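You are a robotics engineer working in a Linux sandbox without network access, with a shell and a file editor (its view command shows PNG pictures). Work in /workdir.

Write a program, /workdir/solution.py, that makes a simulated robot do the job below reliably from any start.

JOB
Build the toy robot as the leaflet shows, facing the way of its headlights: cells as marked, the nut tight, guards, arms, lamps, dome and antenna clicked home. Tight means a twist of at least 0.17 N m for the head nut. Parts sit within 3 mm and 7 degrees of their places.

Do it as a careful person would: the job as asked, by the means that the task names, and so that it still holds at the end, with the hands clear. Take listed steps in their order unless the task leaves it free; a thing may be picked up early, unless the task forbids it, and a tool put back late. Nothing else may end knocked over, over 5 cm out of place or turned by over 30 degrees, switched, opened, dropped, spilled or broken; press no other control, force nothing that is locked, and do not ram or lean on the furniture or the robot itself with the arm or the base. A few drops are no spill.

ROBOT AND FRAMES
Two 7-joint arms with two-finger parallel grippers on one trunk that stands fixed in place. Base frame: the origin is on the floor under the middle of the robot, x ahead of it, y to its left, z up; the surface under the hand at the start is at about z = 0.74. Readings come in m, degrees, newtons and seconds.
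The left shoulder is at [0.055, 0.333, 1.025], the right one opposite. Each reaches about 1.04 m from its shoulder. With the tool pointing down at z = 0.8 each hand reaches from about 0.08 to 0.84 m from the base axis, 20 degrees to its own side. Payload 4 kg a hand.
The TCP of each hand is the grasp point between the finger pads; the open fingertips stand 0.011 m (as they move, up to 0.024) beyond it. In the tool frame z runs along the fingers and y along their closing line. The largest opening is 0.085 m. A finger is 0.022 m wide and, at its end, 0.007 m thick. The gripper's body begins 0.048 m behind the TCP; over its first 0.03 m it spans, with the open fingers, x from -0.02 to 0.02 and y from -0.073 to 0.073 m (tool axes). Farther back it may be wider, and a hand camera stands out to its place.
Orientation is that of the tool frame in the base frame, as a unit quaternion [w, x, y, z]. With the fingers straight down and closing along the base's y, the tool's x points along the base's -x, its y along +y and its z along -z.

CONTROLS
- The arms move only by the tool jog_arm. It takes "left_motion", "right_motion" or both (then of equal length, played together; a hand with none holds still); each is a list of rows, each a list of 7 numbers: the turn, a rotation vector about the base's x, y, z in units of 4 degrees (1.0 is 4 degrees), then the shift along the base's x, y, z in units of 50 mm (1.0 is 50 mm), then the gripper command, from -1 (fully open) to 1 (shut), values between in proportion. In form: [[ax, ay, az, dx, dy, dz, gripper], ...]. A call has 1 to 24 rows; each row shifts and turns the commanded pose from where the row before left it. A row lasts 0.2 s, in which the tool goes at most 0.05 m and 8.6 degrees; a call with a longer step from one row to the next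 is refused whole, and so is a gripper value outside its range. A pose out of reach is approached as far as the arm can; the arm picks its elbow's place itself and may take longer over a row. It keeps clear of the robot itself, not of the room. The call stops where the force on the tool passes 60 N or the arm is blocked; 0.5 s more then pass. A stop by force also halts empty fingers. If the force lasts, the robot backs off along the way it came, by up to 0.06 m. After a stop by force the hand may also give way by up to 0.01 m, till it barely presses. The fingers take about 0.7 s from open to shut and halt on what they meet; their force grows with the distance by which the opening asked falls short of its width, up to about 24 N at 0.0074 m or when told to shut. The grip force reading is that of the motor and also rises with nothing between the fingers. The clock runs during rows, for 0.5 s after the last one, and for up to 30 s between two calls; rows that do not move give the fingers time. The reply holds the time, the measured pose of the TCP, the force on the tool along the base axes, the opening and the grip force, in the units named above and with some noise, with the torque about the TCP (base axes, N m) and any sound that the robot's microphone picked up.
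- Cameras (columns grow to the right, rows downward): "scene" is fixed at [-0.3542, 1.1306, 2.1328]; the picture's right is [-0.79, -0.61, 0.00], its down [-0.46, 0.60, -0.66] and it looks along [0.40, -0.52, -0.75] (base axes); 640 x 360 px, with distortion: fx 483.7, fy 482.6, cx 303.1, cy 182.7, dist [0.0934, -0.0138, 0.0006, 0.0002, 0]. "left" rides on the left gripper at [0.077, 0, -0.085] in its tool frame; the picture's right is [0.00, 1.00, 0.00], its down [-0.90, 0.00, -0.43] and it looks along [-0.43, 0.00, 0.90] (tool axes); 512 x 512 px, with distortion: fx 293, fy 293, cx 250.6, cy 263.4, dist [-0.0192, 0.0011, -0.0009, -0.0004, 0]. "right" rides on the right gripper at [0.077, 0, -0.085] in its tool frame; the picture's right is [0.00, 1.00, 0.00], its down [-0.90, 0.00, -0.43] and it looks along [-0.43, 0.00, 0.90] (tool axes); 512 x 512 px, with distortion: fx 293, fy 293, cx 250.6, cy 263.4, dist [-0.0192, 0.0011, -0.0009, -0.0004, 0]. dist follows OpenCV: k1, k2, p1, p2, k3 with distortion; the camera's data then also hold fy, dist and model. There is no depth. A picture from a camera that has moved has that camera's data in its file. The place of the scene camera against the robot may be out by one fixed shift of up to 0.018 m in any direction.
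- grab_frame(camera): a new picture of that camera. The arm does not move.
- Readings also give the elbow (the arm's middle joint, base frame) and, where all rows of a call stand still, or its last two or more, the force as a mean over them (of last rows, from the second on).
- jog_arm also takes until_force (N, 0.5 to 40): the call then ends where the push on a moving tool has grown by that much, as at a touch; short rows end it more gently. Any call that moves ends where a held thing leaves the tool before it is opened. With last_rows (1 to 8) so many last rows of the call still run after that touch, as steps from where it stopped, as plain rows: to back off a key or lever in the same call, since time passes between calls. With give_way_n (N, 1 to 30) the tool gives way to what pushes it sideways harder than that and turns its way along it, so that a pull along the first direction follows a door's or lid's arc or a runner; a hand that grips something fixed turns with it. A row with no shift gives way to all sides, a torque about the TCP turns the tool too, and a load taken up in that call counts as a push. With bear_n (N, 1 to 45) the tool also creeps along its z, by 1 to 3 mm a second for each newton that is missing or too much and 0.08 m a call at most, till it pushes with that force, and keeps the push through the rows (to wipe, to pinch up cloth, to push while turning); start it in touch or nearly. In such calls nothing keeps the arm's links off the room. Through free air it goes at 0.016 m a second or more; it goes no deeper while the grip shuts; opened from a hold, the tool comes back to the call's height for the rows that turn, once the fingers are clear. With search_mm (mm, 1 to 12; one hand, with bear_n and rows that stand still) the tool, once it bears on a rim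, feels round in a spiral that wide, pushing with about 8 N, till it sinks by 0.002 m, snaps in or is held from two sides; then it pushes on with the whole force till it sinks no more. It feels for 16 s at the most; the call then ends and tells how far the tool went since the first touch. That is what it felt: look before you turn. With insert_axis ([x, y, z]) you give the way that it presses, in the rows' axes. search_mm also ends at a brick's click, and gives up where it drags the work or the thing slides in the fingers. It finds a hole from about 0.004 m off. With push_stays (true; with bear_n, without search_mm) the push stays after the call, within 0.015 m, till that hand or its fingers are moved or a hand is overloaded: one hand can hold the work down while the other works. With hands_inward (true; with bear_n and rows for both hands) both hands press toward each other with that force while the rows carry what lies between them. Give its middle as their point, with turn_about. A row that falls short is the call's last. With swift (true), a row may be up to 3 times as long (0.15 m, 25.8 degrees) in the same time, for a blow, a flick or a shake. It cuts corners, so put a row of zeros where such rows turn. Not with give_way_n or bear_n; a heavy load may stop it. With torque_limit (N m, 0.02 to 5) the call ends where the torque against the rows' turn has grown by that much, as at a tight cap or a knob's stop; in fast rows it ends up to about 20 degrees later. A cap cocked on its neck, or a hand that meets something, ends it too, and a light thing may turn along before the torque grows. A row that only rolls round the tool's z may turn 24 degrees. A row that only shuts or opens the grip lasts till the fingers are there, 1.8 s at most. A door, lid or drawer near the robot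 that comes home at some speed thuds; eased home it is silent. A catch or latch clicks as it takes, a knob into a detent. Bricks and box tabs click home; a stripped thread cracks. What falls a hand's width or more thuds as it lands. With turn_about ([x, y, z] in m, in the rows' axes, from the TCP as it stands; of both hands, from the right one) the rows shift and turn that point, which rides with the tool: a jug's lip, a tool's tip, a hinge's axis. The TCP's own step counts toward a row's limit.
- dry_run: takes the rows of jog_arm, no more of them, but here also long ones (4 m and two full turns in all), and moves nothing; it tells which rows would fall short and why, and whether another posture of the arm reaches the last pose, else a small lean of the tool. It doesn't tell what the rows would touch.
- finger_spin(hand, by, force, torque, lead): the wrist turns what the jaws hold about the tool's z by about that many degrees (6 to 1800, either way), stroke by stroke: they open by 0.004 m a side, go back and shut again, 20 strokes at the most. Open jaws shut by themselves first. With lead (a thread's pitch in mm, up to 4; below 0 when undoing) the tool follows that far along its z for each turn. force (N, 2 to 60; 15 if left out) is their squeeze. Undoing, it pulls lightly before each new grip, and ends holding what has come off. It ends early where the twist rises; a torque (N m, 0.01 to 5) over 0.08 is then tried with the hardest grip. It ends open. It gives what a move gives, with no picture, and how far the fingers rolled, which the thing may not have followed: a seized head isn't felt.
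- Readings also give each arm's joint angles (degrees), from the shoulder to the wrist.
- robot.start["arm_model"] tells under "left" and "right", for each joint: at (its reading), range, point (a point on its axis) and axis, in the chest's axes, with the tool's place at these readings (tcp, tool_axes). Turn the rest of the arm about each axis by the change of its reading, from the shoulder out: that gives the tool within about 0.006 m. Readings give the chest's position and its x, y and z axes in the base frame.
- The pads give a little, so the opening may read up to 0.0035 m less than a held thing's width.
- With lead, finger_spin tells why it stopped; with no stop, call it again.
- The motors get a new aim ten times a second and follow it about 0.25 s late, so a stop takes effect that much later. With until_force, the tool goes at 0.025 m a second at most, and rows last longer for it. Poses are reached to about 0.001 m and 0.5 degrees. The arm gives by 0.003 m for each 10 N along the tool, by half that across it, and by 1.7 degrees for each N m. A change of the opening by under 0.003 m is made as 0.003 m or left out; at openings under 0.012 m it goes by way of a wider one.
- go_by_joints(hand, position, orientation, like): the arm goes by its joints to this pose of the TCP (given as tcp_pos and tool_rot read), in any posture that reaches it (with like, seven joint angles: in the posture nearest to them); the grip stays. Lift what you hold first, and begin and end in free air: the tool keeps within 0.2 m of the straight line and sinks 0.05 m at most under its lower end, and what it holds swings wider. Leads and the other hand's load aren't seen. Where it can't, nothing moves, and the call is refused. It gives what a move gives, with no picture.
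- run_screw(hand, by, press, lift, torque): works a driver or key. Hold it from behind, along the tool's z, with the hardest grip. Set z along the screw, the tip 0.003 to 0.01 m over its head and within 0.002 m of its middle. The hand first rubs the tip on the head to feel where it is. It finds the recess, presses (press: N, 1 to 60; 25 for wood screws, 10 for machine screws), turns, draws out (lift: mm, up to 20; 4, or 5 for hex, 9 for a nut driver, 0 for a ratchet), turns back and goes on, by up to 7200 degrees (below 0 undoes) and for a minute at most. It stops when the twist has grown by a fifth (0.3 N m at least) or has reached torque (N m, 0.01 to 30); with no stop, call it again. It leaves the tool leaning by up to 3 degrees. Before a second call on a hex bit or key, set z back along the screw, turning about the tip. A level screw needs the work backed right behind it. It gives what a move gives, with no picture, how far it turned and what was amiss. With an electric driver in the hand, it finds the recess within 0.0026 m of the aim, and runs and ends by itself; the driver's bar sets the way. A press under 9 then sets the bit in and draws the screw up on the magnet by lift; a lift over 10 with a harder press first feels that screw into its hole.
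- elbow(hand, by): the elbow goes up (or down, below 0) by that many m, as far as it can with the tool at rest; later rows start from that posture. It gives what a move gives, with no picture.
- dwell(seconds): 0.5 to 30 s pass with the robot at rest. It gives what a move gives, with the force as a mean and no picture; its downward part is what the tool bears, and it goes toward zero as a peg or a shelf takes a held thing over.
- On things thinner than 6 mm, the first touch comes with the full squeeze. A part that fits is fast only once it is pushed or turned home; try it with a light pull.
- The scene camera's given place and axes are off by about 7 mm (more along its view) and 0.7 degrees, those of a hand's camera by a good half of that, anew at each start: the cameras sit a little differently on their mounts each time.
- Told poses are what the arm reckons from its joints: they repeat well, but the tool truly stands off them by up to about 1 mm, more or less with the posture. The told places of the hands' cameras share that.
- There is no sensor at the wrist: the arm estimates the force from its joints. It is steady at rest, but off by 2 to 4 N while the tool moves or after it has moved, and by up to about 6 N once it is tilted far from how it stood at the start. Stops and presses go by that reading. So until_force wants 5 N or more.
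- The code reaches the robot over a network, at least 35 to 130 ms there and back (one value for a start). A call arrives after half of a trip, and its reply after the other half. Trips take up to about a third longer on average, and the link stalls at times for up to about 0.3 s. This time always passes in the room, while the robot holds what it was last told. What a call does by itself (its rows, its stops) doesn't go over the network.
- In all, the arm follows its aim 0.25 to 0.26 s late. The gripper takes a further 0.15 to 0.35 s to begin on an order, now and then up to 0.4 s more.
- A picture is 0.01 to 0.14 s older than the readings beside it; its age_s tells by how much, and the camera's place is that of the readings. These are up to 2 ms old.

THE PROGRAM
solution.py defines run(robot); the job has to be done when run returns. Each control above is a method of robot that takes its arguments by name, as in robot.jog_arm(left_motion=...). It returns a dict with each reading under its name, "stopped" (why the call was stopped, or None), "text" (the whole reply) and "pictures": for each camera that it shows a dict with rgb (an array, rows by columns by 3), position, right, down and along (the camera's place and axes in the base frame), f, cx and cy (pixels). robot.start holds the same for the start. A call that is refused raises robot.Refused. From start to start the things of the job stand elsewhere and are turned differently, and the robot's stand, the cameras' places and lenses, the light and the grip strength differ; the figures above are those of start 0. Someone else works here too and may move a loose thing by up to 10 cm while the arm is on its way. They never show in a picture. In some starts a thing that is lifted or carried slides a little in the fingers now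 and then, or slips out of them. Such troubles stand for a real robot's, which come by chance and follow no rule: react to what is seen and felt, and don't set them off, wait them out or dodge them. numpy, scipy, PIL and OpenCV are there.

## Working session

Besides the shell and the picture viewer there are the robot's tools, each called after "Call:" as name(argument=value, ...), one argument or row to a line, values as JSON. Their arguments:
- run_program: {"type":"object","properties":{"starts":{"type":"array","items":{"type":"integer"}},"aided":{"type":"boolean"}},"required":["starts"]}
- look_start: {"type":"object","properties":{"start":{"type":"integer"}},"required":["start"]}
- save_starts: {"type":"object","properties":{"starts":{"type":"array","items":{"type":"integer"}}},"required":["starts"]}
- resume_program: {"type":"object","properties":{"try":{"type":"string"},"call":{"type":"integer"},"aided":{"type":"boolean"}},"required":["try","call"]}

Start 0 reads:
time: 0.0
left_tcp_pos: [0.4197, 0.3448, 1.0912]
left_tool_rot: [0.0, -0.002, 1.0, 0.0]
left_contact_force: [0.0, 0.0, 0.0]
left_ft_torque: [0.0, 0.0, 0.0]
left_grip_width: 0.0851
left_finger_force: 0.2
left_joint angles: [-58.4, 35.0, -96.9, 89.5, 34.8, 94.4, 142.8]
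left_elbow: [0.1728, 0.538, 1.3729]
right_tcp_pos: [0.3742, -0.0359, 1.0689]
right_tool_rot: [0.0, -0.001, 1.0, 0.0]
right_contact_force: [0.0, 0.0, 0.0]
right_ft_torque: [0.0, 0.0, 0.0]
right_grip_width: 0.0851
right_finger_force: 0.0
right_joint angles: [40.6, 16.6, -3.2, 82.4, 0.9, 80.9, 136.2]
right_elbow: [0.1549, -0.2559, 1.4281]
chest position: [-0.0, -0.0002, 1.0249]
chest axes: [[1.0, 0.0004, 0.0], [-0.0004, 1.0, 0.0], [0.0, 0.0, 1.0]]
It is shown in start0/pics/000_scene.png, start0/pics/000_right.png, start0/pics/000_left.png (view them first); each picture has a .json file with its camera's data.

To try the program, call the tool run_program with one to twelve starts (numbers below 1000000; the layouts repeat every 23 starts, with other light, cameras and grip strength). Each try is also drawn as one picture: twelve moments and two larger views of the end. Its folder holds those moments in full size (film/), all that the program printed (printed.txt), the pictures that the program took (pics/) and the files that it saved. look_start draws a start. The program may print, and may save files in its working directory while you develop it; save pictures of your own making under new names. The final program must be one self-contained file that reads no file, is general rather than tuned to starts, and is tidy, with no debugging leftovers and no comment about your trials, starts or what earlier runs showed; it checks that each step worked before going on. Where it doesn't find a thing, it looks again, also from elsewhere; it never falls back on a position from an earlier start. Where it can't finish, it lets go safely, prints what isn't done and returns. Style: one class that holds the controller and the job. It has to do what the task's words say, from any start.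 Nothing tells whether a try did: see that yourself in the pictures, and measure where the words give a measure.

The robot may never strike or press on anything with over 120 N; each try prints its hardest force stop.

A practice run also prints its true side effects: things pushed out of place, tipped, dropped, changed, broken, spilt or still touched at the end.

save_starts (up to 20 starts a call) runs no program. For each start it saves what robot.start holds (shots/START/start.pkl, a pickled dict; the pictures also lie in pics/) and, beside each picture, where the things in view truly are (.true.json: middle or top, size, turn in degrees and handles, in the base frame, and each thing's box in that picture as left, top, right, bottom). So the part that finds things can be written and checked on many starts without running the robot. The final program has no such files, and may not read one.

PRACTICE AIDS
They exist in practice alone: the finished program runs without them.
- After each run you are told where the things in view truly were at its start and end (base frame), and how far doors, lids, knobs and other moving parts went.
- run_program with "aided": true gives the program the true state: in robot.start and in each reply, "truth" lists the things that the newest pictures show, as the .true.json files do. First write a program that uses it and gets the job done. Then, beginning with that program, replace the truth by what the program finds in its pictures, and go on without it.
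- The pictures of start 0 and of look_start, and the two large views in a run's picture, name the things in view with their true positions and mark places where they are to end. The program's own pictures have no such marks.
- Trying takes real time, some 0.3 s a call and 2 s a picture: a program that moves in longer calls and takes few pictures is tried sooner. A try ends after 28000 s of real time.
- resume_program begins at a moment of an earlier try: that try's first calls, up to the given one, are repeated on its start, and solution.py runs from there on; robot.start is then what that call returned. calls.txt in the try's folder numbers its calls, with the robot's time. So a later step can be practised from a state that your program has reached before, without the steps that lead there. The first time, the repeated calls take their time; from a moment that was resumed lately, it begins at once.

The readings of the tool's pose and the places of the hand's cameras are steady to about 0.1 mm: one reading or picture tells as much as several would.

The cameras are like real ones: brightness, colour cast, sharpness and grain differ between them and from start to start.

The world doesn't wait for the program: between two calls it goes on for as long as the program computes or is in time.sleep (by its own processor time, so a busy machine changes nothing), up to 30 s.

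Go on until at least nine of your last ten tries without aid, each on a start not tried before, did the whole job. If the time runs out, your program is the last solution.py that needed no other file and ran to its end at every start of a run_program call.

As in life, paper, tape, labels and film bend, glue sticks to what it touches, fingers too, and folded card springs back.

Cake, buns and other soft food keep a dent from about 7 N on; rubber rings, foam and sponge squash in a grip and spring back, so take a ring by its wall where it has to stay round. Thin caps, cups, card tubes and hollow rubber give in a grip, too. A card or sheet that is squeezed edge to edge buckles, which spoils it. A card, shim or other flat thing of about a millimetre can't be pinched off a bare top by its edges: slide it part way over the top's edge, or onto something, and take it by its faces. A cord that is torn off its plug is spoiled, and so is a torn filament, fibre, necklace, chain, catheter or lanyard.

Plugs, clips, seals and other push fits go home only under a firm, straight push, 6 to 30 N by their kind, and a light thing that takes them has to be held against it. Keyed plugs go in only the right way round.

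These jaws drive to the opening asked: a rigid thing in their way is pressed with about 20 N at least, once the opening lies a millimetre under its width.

```bash
cd /workdir; ls -laR . | head -50; nproc; free -g; python3 -V; python3 -c "import cv2, numpy, scipy; print(cv2.__version__, numpy.__version__, scipy.__version__)"; pip list 2>/dev/null
```

```text
.:
total 16
drwxr-xr-x  4 agent agent 4096 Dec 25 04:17 .
drwxr-xr-x 22 root  root  4096 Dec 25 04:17 ..
drwxr-xr-x  2 agent agent 4096 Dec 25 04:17 pics
drwxr-xr-x  3 agent agent 4096 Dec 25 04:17 start0

./pics:
total 8
drwxr-xr-x 2 agent agent 4096 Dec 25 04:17 .
drwxr-xr-x 4 agent agent 4096 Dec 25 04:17 ..

./start0:
total 12
drwxr-xr-x 3 agent agent 4096 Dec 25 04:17 .
drwxr-xr-x 4 agent agent 4096 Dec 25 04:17 ..
drwxr-xr-x 2 agent agent 4096 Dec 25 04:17 pics

./start0/pics:
total 1000
drwxr-xr-x 2 agent agent   4096 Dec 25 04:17 .
drwxr-xr-x 3 agent agent   4096 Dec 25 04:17 ..
-rw-r--r-- 1 agent agent    271 Jan  1  1970 000_left.json
-rw-r--r-- 1 agent agent 354199 Jan  1  1970 000_left.png
-rw-r--r-- 1 agent agent    277 Jan  1  1970 000_right.json
-rw-r--r-- 1 agent agent 305048 Jan  1  1970 000_right.png
-rw-r--r-- 1 agent agent    276 Jan  1  1970 000_scene.json
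-rw-r--r-- 1 agent agent 339762 Jan  1  1970 000_scene.png
2
               total        used        free      shared  buff/cache   available
Mem:               3           0           3           0           0           3
Swap:              0           0           0
Python 3.13.15
4.12.0 2.3.5 1.16.1
```

View /workdir/start0/pics/000_scene.png

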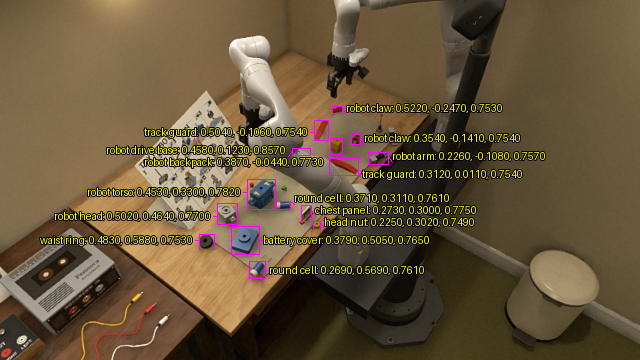

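View /workdir/start0/pics/000_right.png

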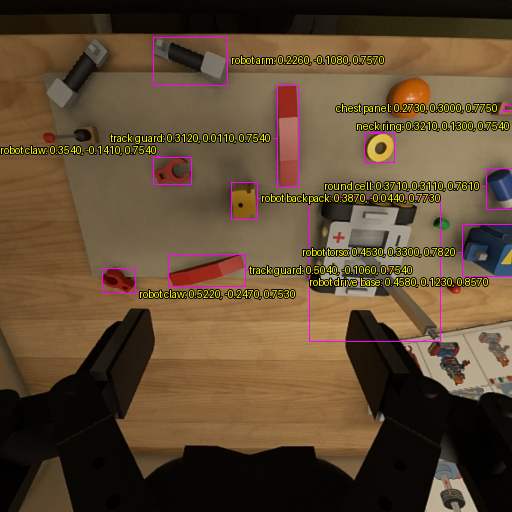

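View /workdir/start0/pics/000_left.png

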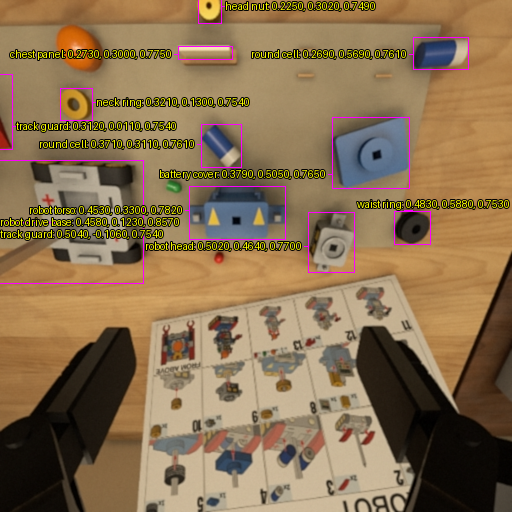

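Call:
save_starts(
  starts=[0,1,2,3,4,5,6,7,8,9,10,11,12,13,14,15,16,17,18,19],
)

```text
shots/0: start.pkl, pics/000_scene.true.json, pics/000_right.true.json, pics/000_left.true.json
shots/1: start.pkl, pics/000_scene.true.json, pics/000_right.true.json, pics/000_left.true.json
shots/2: start.pkl, pics/000_scene.true.json, pics/000_right.true.json, pics/000_left.true.json
shots/3: start.pkl, pics/000_scene.true.json, pics/000_right.true.json, pics/000_left.true.json
shots/4: start.pkl, pics/000_scene.true.json, pics/000_right.true.json, pics/000_left.true.json
shots/5: start.pkl, pics/000_scene.true.json, pics/000_right.true.json, pics/000_left.true.json
shots/6: start.pkl, pics/000_scene.true.json, pics/000_right.true.json, pics/000_left.true.json
shots/7: start.pkl, pics/000_scene.true.json, pics/000_right.true.json, pics/000_left.true.json
shots/8: start.pkl, pics/000_scene.true.json, pics/000_right.true.json, pics/000_left.true.json
shots/9: start.pkl, pics/000_scene.true.json, pics/000_right.true.json, pics/000_left.true.json
shots/10: start.pkl, pics/000_scene.true.json, pics/000_right.true.json, pics/000_left.true.json
shots/11: start.pkl, pics/000_scene.true.json, pics/000_right.true.json, pics/000_left.true.json
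shots/12: start.pkl, pics/000_scene.true.json, pics/000_right.true.json, pics/000_left.true.json
shots/13: start.pkl, pics/000_scene.true.json, pics/000_right.true.json, pics/000_left.true.json
shots/14: start.pkl, pics/000_scene.true.json, pics/000_right.true.json, pics/000_left.true.json
shots/15: start.pkl, pics/000_scene.true.json, pics/000_right.true.json, pics/000_left.true.json
shots/16: start.pkl, pics/000_scene.true.json, pics/000_right.true.json, pics/000_left.true.json
shots/17: start.pkl, pics/000_scene.true.json, pics/000_right.true.json, pics/000_left.true.json
shots/18: start.pkl, pics/000_scene.true.json, pics/000_right.true.json, pics/000_left.true.json
shots/19: start.pkl, pics/000_scene.true.json, pics/000_right.true.json, pics/000_left.true.json
```

```bash
cd /workdir; cat start0/pics/*.json; ls -R shots | head -30
```

```text
{"position": [0.3436, 0.345, 1.1762], "right": [-0.0034, 1.0, 0.0], "down": [0.9023, 0.0031, 0.4311], "along": [0.4311, 0.0015, -0.9023], "f": 293.0, "cx": 250.6, "cy": 263.4, "fy": 293.0, "dist": [-0.0192, 0.0011, -0.0009, -0.0004, 0], "model": "radial", "age_s": 0.121}{"position": [0.2974, -0.0356, 1.1546], "right": [-0.0001, 1.0, 0.0012], "down": [0.9022, -0.0005, 0.4313], "along": [0.4313, 0.0011, -0.9022], "f": 293.0, "cx": 250.6, "cy": 263.4, "fy": 293.0, "dist": [-0.0192, 0.0011, -0.0009, -0.0004, 0], "model": "radial", "age_s": 0.113}{"position": [-0.3542, 1.1306, 2.1328], "right": [-0.7924, -0.61, 0.0], "down": [-0.4586, 0.5957, -0.6594], "along": [0.4022, -0.5225, -0.7518], "f": 483.7, "cx": 303.1, "cy": 182.7, "fy": 482.6, "dist": [0.0934, -0.0138, 0.0006, 0.0002, 0], "model": "radial", "age_s": 0.106}shots:
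0
1
10
11
12
13
14
15
16
17
18
19
2
3
4
5
6
7
8
9

shots/0:
pics
start.pkl

shots/0/pics:
000_left.json
000_left.png
000_left.true.json
```

```bash
cd /workdir; for c in scene left right; do echo $c; python3 -c "
import json
d=json.load(open('shots/0/pics/000_$c.true.json'))
print(type(d))
for x in (d if isinstance(d,list) else d.items()): print(x)
"; done; python3 -c "
import pickle
d=pickle.load(open('shots/0/start.pkl','rb'))
for k,v in d.items():
    if k=='pictures':
        for c,p in v.items(): print(c,{a:(b if a!='rgb' else b.shape) for a,b in p.items()})
    else: print(k,v)
"
```

```text
scene
<class 'dict'>
('time_s', 0.0)
('things', [{'name': 'robot drive base', 'centre': [0.458, 0.123, 0.857], 'size': [0.136, 0.128, 0.218], 'yaw': -3.0, 'tilt': 0, 'foot_top_z': [0.748, 0.966], 'box': [292, 148, 310, 155]}, {'name': 'round cell', 'centre': [0.269, 0.569, 0.761], 'size': [0.05, 0.026, 0.026], 'yaw': 95.0, 'tilt': 7, 'foot_top_z': [0.746, 0.775], 'box': [249, 261, 265, 278]}, {'name': 'round cell', 'centre': [0.371, 0.311, 0.761], 'size': [0.05, 0.026, 0.026], 'yaw': 42.0, 'tilt': 7, 'foot_top_z': [0.746, 0.775], 'box': [276, 201, 290, 209]}, {'name': 'battery cover', 'centre': [0.379, 0.505, 0.765], 'size': [0.086, 0.066, 0.034], 'yaw': -73.0, 'tilt': 0, 'foot_top_z': [0.748, 0.782], 'box': [231, 226, 259, 254]}, {'name': 'waist ring', 'centre': [0.483, 0.588, 0.753], 'size': [0.046, 0.046, 0.018], 'yaw': -32.0, 'tilt': 12, 'foot_top_z': [0.738, 0.769], 'box': [199, 234, 214, 249]}, {'name': 'robot torso', 'centre': [0.453, 0.33, 0.782], 'size': [0.126, 0.062, 0.068], 'yaw': -90.0, 'tilt': 0, 'foot_top_z': [0.748, 0.816], 'box': [247, 179, 275, 209]}, {'name': 'chest panel', 'centre': [0.273, 0.3, 0.775], 'size': [0.052, 0.004, 0.054], 'yaw': -90.0, 'tilt':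 0, 'foot_top_z': [0.748, 0.802], 'box': [301, 205, 311, 221]}, {'name': 'robot backpack', 'centre': [0.387, -0.044, 0.773], 'size': [0.036, 0.029, 0.05], 'yaw': -173.0, 'tilt': 0, 'foot_top_z': [0.748, 0.798], 'box': [330, 138, 342, 154]}, {'name': 'neck ring', 'centre': [0.321, 0.13, 0.754], 'size': [0.034, 0.034, 0.012], 'yaw': -93.0, 'tilt': 0, 'foot_top_z': [0.748, 0.76]}, {'name': 'robot head', 'centre': [0.502, 0.464, 0.77], 'size': [0.09, 0.046, 0.044], 'yaw': -10.0, 'tilt': 0, 'foot_top_z': [0.748, 0.792], 'box': [217, 203, 237, 224]}, {'name': 'robot claw', 'centre': [0.522, -0.247, 0.753], 'size': [0.032, 0.046, 0.012], 'yaw': -46.0, 'tilt': 19, 'foot_top_z': [0.738, 0.767], 'box': [332, 106, 342, 113]}, {'name': 'robot claw', 'centre': [0.354, -0.141, 0.754], 'size': [0.032, 0.046, 0.012], 'yaw': -163.0, 'tilt': 0, 'foot_top_z': [0.748, 0.76], 'box': [351, 134, 360, 144]}, {'name': 'track guard', 'centre': [0.312, 0.011, 0.754], 'size': [0.023, 0.12, 0.013], 'yaw': 94.0, 'tilt': 0, 'foot_top_z': [0.748, 0.761], 'box': [329, 158, 358, 175]}, {'name': 'track guard', 'centre': [0.504, -0.106, 0.754], 'size': [0.023, 0.12, 0.013], 'yaw': -163.0, 'tilt': 0, 'foot_top_z': [0.748, 0.761], 'box': [314, 120, 328, 140]}, {'name': 'head nut', 'centre': [0.225, 0.302, 0.749], 'size': [0.025, 0.025, 0.018], 'yaw': 122.0, 'tilt': 0, 'foot_top_z': [0.74, 0.758], 'box': [313, 221, 320, 229]}, {'name': 'robot arm', 'centre': [0.226, -0.108, 0.757], 'size': [0.022, 0.085, 0.023], 'yaw': -21.0, 'tilt': 14, 'foot_top_z': [0.74, 0.774], 'box': [368, 152, 388, 164]}])
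left
<class 'dict'>
('time_s', 0.0)
('things', [{'name': 'robot drive base', 'centre': [0.458, 0.123, 0.857], 'size': [0.136, 0.128, 0.218], 'yaw': -3.0, 'tilt': 0, 'foot_top_z': [0.748, 0.966], 'box': [-18, 160, 143, 283]}, {'name': 'round cell', 'centre': [0.269, 0.569, 0.761], 'size': [0.05, 0.026, 0.026], 'yaw': 95.0, 'tilt': 7, 'foot_top_z': [0.746, 0.775], 'box': [413, 37, 468, 69]}, {'name': 'round cell', 'centre': [0.371, 0.311, 0.761], 'size': [0.05, 0.026, 0.026], 'yaw': 42.0, 'tilt': 7, 'foot_top_z': [0.746, 0.775], 'box': [201, 124, 241, 167]}, {'name': 'battery cover', 'centre': [0.379, 0.505, 0.765], 'size': [0.086, 0.066, 0.034], 'yaw': -73.0, 'tilt': 0, 'foot_top_z': [0.748, 0.782], 'box': [332, 117, 409, 188]}, {'name': 'waist ring', 'centre': [0.483, 0.588, 0.753], 'size': [0.046, 0.046, 0.018], 'yaw': -32.0, 'tilt': 12, 'foot_top_z': [0.738, 0.769], 'box': [394, 211, 430, 244]}, {'name': 'robot torso', 'centre': [0.453, 0.33, 0.782], 'size': [0.126, 0.062, 0.068], 'yaw': -90.0, 'tilt': 0, 'foot_top_z': [0.748, 0.816], 'box': [189, 186, 285, 239]}, {'name': 'chest panel', 'centre': [0.273, 0.3, 0.775], 'size': [0.052, 0.004, 0.054], 'yaw': -90.0, 'tilt': 0, 'foot_top_z': [0.748, 0.802], 'box': [178, 46, 232, 59]}, {'name': 'robot backpack', 'centre': [0.387, -0.044, 0.773], 'size': [0.036, 0.029, 0.05], 'yaw': -173.0, 'tilt': 0, 'foot_top_z': [0.748, 0.798]}, {'name': 'neck ring', 'centre': [0.321, 0.13, 0.754], 'size': [0.034, 0.034, 0.012], 'yaw': -93.0, 'tilt': 0, 'foot_top_z': [0.748, 0.76], 'box': [60, 88, 92, 120]}, {'name': 'robot head', 'centre': [0.502, 0.464, 0.77], 'size': [0.09, 0.046, 0.044], 'yaw': -10.0, 'tilt': 0, 'foot_top_z': [0.748, 0.792], 'box': [308, 212, 354, 272]}, {'name': 'robot claw', 'centre': [0.522, -0.247, 0.753], 'size':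 [0.032, 0.046, 0.012], 'yaw': -46.0, 'tilt': 19, 'foot_top_z': [0.738, 0.767]}, {'name': 'robot claw', 'centre': [0.354, -0.141, 0.754], 'size': [0.032, 0.046, 0.012], 'yaw': -163.0, 'tilt': 0, 'foot_top_z': [0.748, 0.76]}, {'name': 'track guard', 'centre': [0.312, 0.011, 0.754], 'size': [0.023, 0.12, 0.013], 'yaw': 94.0, 'tilt': 0, 'foot_top_z': [0.748, 0.761], 'box': [-17, 74, 12, 149]}, {'name': 'track guard', 'centre': [0.504, -0.106, 0.754], 'size': [0.023, 0.12, 0.013], 'yaw': -163.0, 'tilt': 0, 'foot_top_z': [0.748, 0.761], 'box': [-18, 223, -6, 241]}, {'name': 'head nut', 'centre': [0.225, 0.302, 0.749], 'size': [0.025, 0.025, 0.018], 'yaw': 122.0, 'tilt': 0, 'foot_top_z': [0.74, 0.758], 'box': [198, -5, 221, 23]}, {'name': 'robot arm', 'centre': [0.226, -0.108, 0.757], 'size': [0.022, 0.085, 0.023], 'yaw': -21.0, 'tilt': 14, 'foot_top_z': [0.74, 0.774]}])
right
<class 'dict'>
('time_s', 0.0)
('things', [{'name': 'robot drive base', 'centre': [0.458, 0.123, 0.857], 'size': [0.136, 0.128, 0.218], 'yaw': -3.0, 'tilt': 0, 'foot_top_z': [0.748, 0.966], 'box': [309, 197, 440, 341]}, {'name': 'round cell', 'centre': [0.269, 0.569, 0.761], 'size': [0.05, 0.026, 0.026], 'yaw': 95.0, 'tilt': 7, 'foot_top_z': [0.746, 0.775]}, {'name': 'round cell', 'centre': [0.371, 0.311, 0.761], 'size': [0.05, 0.026, 0.026], 'yaw': 42.0, 'tilt': 7, 'foot_top_z': [0.746, 0.775], 'box': [486, 168, 518, 209]}, {'name': 'battery cover', 'centre': [0.379, 0.505, 0.765], 'size': [0.086, 0.066, 0.034], 'yaw': -73.0, 'tilt': 0, 'foot_top_z': [0.748, 0.782]}, {'name': 'waist ring', 'centre': [0.483, 0.588, 0.753], 'size': [0.046, 0.046, 0.018], 'yaw': -32.0, 'tilt': 12, 'foot_top_z': [0.738, 0.769]}, {'name': 'robot torso', 'centre': [0.453, 0.33, 0.782], 'size': [0.126, 0.062, 0.068], 'yaw': -90.0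, 'tilt': 0, 'foot_top_z': [0.748, 0.816], 'box': [462, 224, 518, 276]}, {'name': 'chest panel', 'centre': [0.273, 0.3, 0.775], 'size': [0.052, 0.004, 0.054], 'yaw': -90.0, 'tilt': 0, 'foot_top_z': [0.748, 0.802], 'box': [504, 105, 517, 111]}, {'name': 'robot backpack', 'centre': [0.387, -0.044, 0.773], 'size': [0.036, 0.029, 0.05], 'yaw': -173.0, 'tilt': 0, 'foot_top_z': [0.748, 0.798], 'box': [231, 182, 257, 219]}, {'name': 'neck ring', 'centre': [0.321, 0.13, 0.754], 'size': [0.034, 0.034, 0.012], 'yaw': -93.0, 'tilt': 0, 'foot_top_z': [0.748, 0.76], 'box': [364, 133, 394, 162]}, {'name': 'robot head', 'centre': [0.502, 0.464, 0.77], 'size': [0.09, 0.046, 0.044], 'yaw': -10.0, 'tilt': 0, 'foot_top_z': [0.748, 0.792]}, {'name': 'robot claw', 'centre': [0.522, -0.247, 0.753], 'size': [0.032, 0.046, 0.012], 'yaw': -46.0, 'tilt': 19, 'foot_top_z': [0.738, 0.767], 'box': [102, 268, 135, 293]}, {'name': 'robot claw', 'centre': [0.354, -0.141, 0.754], 'size': [0.032, 0.046, 0.012], 'yaw': -163.0, 'tilt': 0, 'foot_top_z': [0.748, 0.76], 'box': [153, 157, 191, 184]}, {'name': 'track guard', 'centre': [0.312, 0.011, 0.754], 'size': [0.023, 0.12, 0.013], 'yaw': 94.0, 'tilt': 0, 'foot_top_z': [0.748, 0.761], 'box': [277, 85, 298, 187]}, {'name': 'track guard', 'centre': [0.504, -0.106, 0.754], 'size': [0.023, 0.12, 0.013], 'yaw': -163.0, 'tilt': 0, 'foot_top_z': [0.748, 0.761], 'box': [168, 254, 245, 286]}, {'name': 'head nut', 'centre': [0.225, 0.302, 0.749], 'size': [0.025, 0.025, 0.018], 'yaw': 122.0, 'tilt': 0, 'foot_top_z': [0.74, 0.758]}, {'name': 'robot arm', 'centre': [0.226, -0.108, 0.757], 'size': [0.022, 0.085, 0.023], 'yaw': -21.0, 'tilt': 14, 'foot_top_z': [0.74, 0.774], 'box': [153, 37, 227, 85]}])
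stopped None
text time: 0.0
left_tcp_pos: [0.4197, 0.3448, 1.0912]
left_tool_rot: [0.0, -0.002, 1.0, 0.0]
left_contact_force: [0.0, 0.0, 0.0]
left_ft_torque: [0.0, 0.0, 0.0]
left_grip_width: 0.0851
left_finger_force: 0.2
left_joint angles: [-58.4, 35.0, -96.9, 89.5, 34.8, 94.4, 142.8]
left_elbow: [0.1728, 0.538, 1.3729]
right_tcp_pos: [0.3742, -0.0359, 1.0689]
right_tool_rot: [0.0, -0.001, 1.0, 0.0]
right_contact_force: [0.0, 0.0, 0.0]
right_ft_torque: [0.0, 0.0, 0.0]
right_grip_width: 0.0851
right_finger_force: 0.0
right_joint angles: [40.6, 16.6, -3.2, 82.4, 0.9, 80.9, 136.2]
right_elbow: [0.1549, -0.2559, 1.4281]
chest position: [-0.0, -0.0002, 1.0249]
chest axes: [[1.0, 0.0004, 0.0], [-0.0004, 1.0, 0.0], [0.0, 0.0, 1.0]]
time 0.0
left_tcp_pos [0.4197, 0.3448, 1.0912]
left_tool_rot [0.0, -0.002, 1.0, 0.0]
left_contact_force [0.0, 0.0, 0.0]
left_ft_torque [0.0, 0.0, 0.0]
left_grip_width 0.0851
left_finger_force 0.2
left_joint angles [-58.4, 35.0, -96.9, 89.5, 34.8, 94.4, 142.8]
left_elbow [0.1728, 0.538, 1.3729]
right_tcp_pos [0.3742, -0.0359, 1.0689]
right_tool_rot [0.0, -0.001, 1.0, 0.0]
right_contact_force [0.0, 0.0, 0.0]
right_ft_torque [0.0, 0.0, 0.0]
right_grip_width 0.0851
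right_finger_force 0.0
right_joint angles [40.6, 16.6, -3.2, 82.4, 0.9, 80.9, 136.2]
right_elbow [0.1549, -0.2559, 1.4281]
chest position [-0.0, -0.0002, 1.0249]
chest axes [[1.0, 0.0004, 0.0], [-0.0004, 1.0, 0.0], [0.0, 0.0, 1.0]]
scene {'position': array([-0.3542,  1.1306,  2.1328]), 'right': array([-0.7924, -0.61  ,  0.    ]), 'down': array([-0.4586,  0.5957, -0.6594]), 'along': array([ 0.4022, -0.5225, -0.7518]), 'f': 483.7, 'cx': 303.1, 'cy': 182.7, 'fy': 482.6, 'dist': array([ 0.0934, -0.0138,  0.0006,  0.0002,  0.    ]), 'model': 'radial', 'age_s': 0.106, 'rgb': (360, 640, 3)}
right {'position': array([ 0.2974, -0.0356,  1.1546]), 'right': array([-1.0e-04,  1.0e+00,  1.2e-03]), 'down': array([ 9.022e-01, -5.000e-04,  4.313e-01]), 'along': array([ 0.4313,  0.0011, -0.9022]), 'f': 293.0, 'cx': 250.6, 'cy': 263.4, 'fy': 293.0, 'dist': array([-0.0192,  0.0011, -0.0009, -0.0004,  0.    ]), 'model': 'radial', 'age_s': 0.113, 'rgb': (512, 512, 3)}
left {'position': array([0.3436, 0.345 , 1.1762]), 'right': array([-0.0034,  1.    ,  0.    ]), 'down': array([0.9023, 0.0031, 0.4311]), 'along': array([ 0.4311,  0.0015, -0.9023]), 'f': 293.0, 'cx': 250.6, 'cy': 263.4, 'fy': 293.0, 'dist': array([-0.0192,  0.0011, -0.0009, -0.0004,  0.    ]), 'model': 'radial', 'age_s': 0.121, 'rgb': (512, 512, 3)}
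arm_model {'left': {'at': [-58.4, 35.03, -96.94, 89.47, 34.81, 94.39, 142.8], 'range': [[-175.0, 175.0], [-126.0, 126.0], [-175.0, 175.0], [2.0, 145.0], [-175.0, 175.0], [-117.0, 117.0], [-175.0, 175.0]], 'point': [[0.06, 0.33, -0.1284], [0.0554, 0.3328, 0.0], [0.1133, 0.439, 0.1723], [0.1732, 0.5378, 0.3482], [0.3358, 0.4088, 0.3679], [0.4201, 0.3451, 0.376], [0.4199, 0.3448, 0.2085]], 'axis': [[0.0, 0.0, -1.0], [-0.8517, 0.5241, 0.0], [0.3008, 0.4888, 0.8189], [0.5289, 0.6291, -0.5697], [0.7964, -0.5999, 0.0769], [0.6017, 0.7987, -0.0007], [-0.0001, -0.0008, -1.0]], 'slides': [False, False, False, False, False, False, False], 'tcp': [0.4199, 0.3447, 0.0665], 'tool_axes': [[-1.0, -0.0036, 0.0001], [-0.0036, 1.0, -0.0008], [-0.0001, -0.0008, -1.0]]}, 'right': {'at': [40.58, 16.64, -3.2, 82.44, 0.91, 80.93, 136.24], 'range': [[-175.0, 175.0], [-126.0, 126.0], [-175.0, 175.0], [2.0, 145.0], [-175.0, 175.0], [-117.0, 117.0], [-175.0, 175.0]], 'point': [[0.06, -0.33, -0.1284], [0.0635, -0.3341, 0.0], [0.1134, -0.2997, 0.2016], [0.1548, -0.2559, 0.4032], [0.2989, -0.1089, 0.3705], [0.3743, -0.0363, 0.3538], [0.3742, -0.0361, 0.1864]], 'axis': [[0.0, 0.0, 1.0], [-0.6505, 0.7595, 0.0], [-0.2175, -0.1863, -0.9581], [-0.6901, 0.7235, 0.016], [-0.7128, -0.6834, 0.1575], [-0.692, 0.7219, 0.0003], [0.0001, -0.0004, 1.0]], 'slides': [False, False, False, False, False, False, False], 'tcp': [0.3742, -0.0361, 0.0443], 'tool_axes': [[-1.0, -0.0006, 0.0001], [-0.0006, 1.0, 0.0004], [-0.0001, 0.0004, -1.0]]}}
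```

Call:
save_starts(
  starts=[20,21,22],
)

```text
shots/20: start.pkl, pics/000_scene.true.json, pics/000_right.true.json, pics/000_left.true.json
shots/21: start.pkl, pics/000_scene.true.json, pics/000_right.true.json, pics/000_left.true.json
shots/22: start.pkl, pics/000_scene.true.json, pics/000_right.true.json, pics/000_left.true.json
```

```bash
cd /workdir; mkdir -p dev view; cat > dev/montage.py <<'E'
import cv2, numpy as np, sys
def montage(ims, cols, out, scale=1):
    ims=[cv2.resize(i,None,fx=scale,fy=scale,interpolation=cv2.INTER_CUBIC if scale>1 else cv2.INTER_AREA) if scale!=1 else i for i in ims]
    h=max(i.shape[0] for i in ims); w=max(i.shape[1] for i in ims)
    rows=(len(ims)+cols-1)//cols
    M=np.zeros((rows*h,cols*w,3),np.uint8)
    for k,i in enumerate(ims):
        M[(k//cols)*h:(k//cols)*h+i.shape[0],(k%cols)*w:(k%cols)*w+i.shape[1]]=i
    cv2.imwrite(out,M)
if __name__=='__main__':
    out,cols,scale=sys.argv[1],int(sys.argv[2]),float(sys.argv[3])
    montage([cv2.imread(f) for f in sys.argv[4:]],cols,out,scale)
E
python3 dev/montage.py view/a.png 4 1 shots/{1,2,3,4,5,6}/pics/000_{right,left}.png; python3 dev/montage.py view/b.png 3 1 shots/{0,1,2,3,4,5,6,7,8}/pics/000_scene.png
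```

```text
(no output)
```

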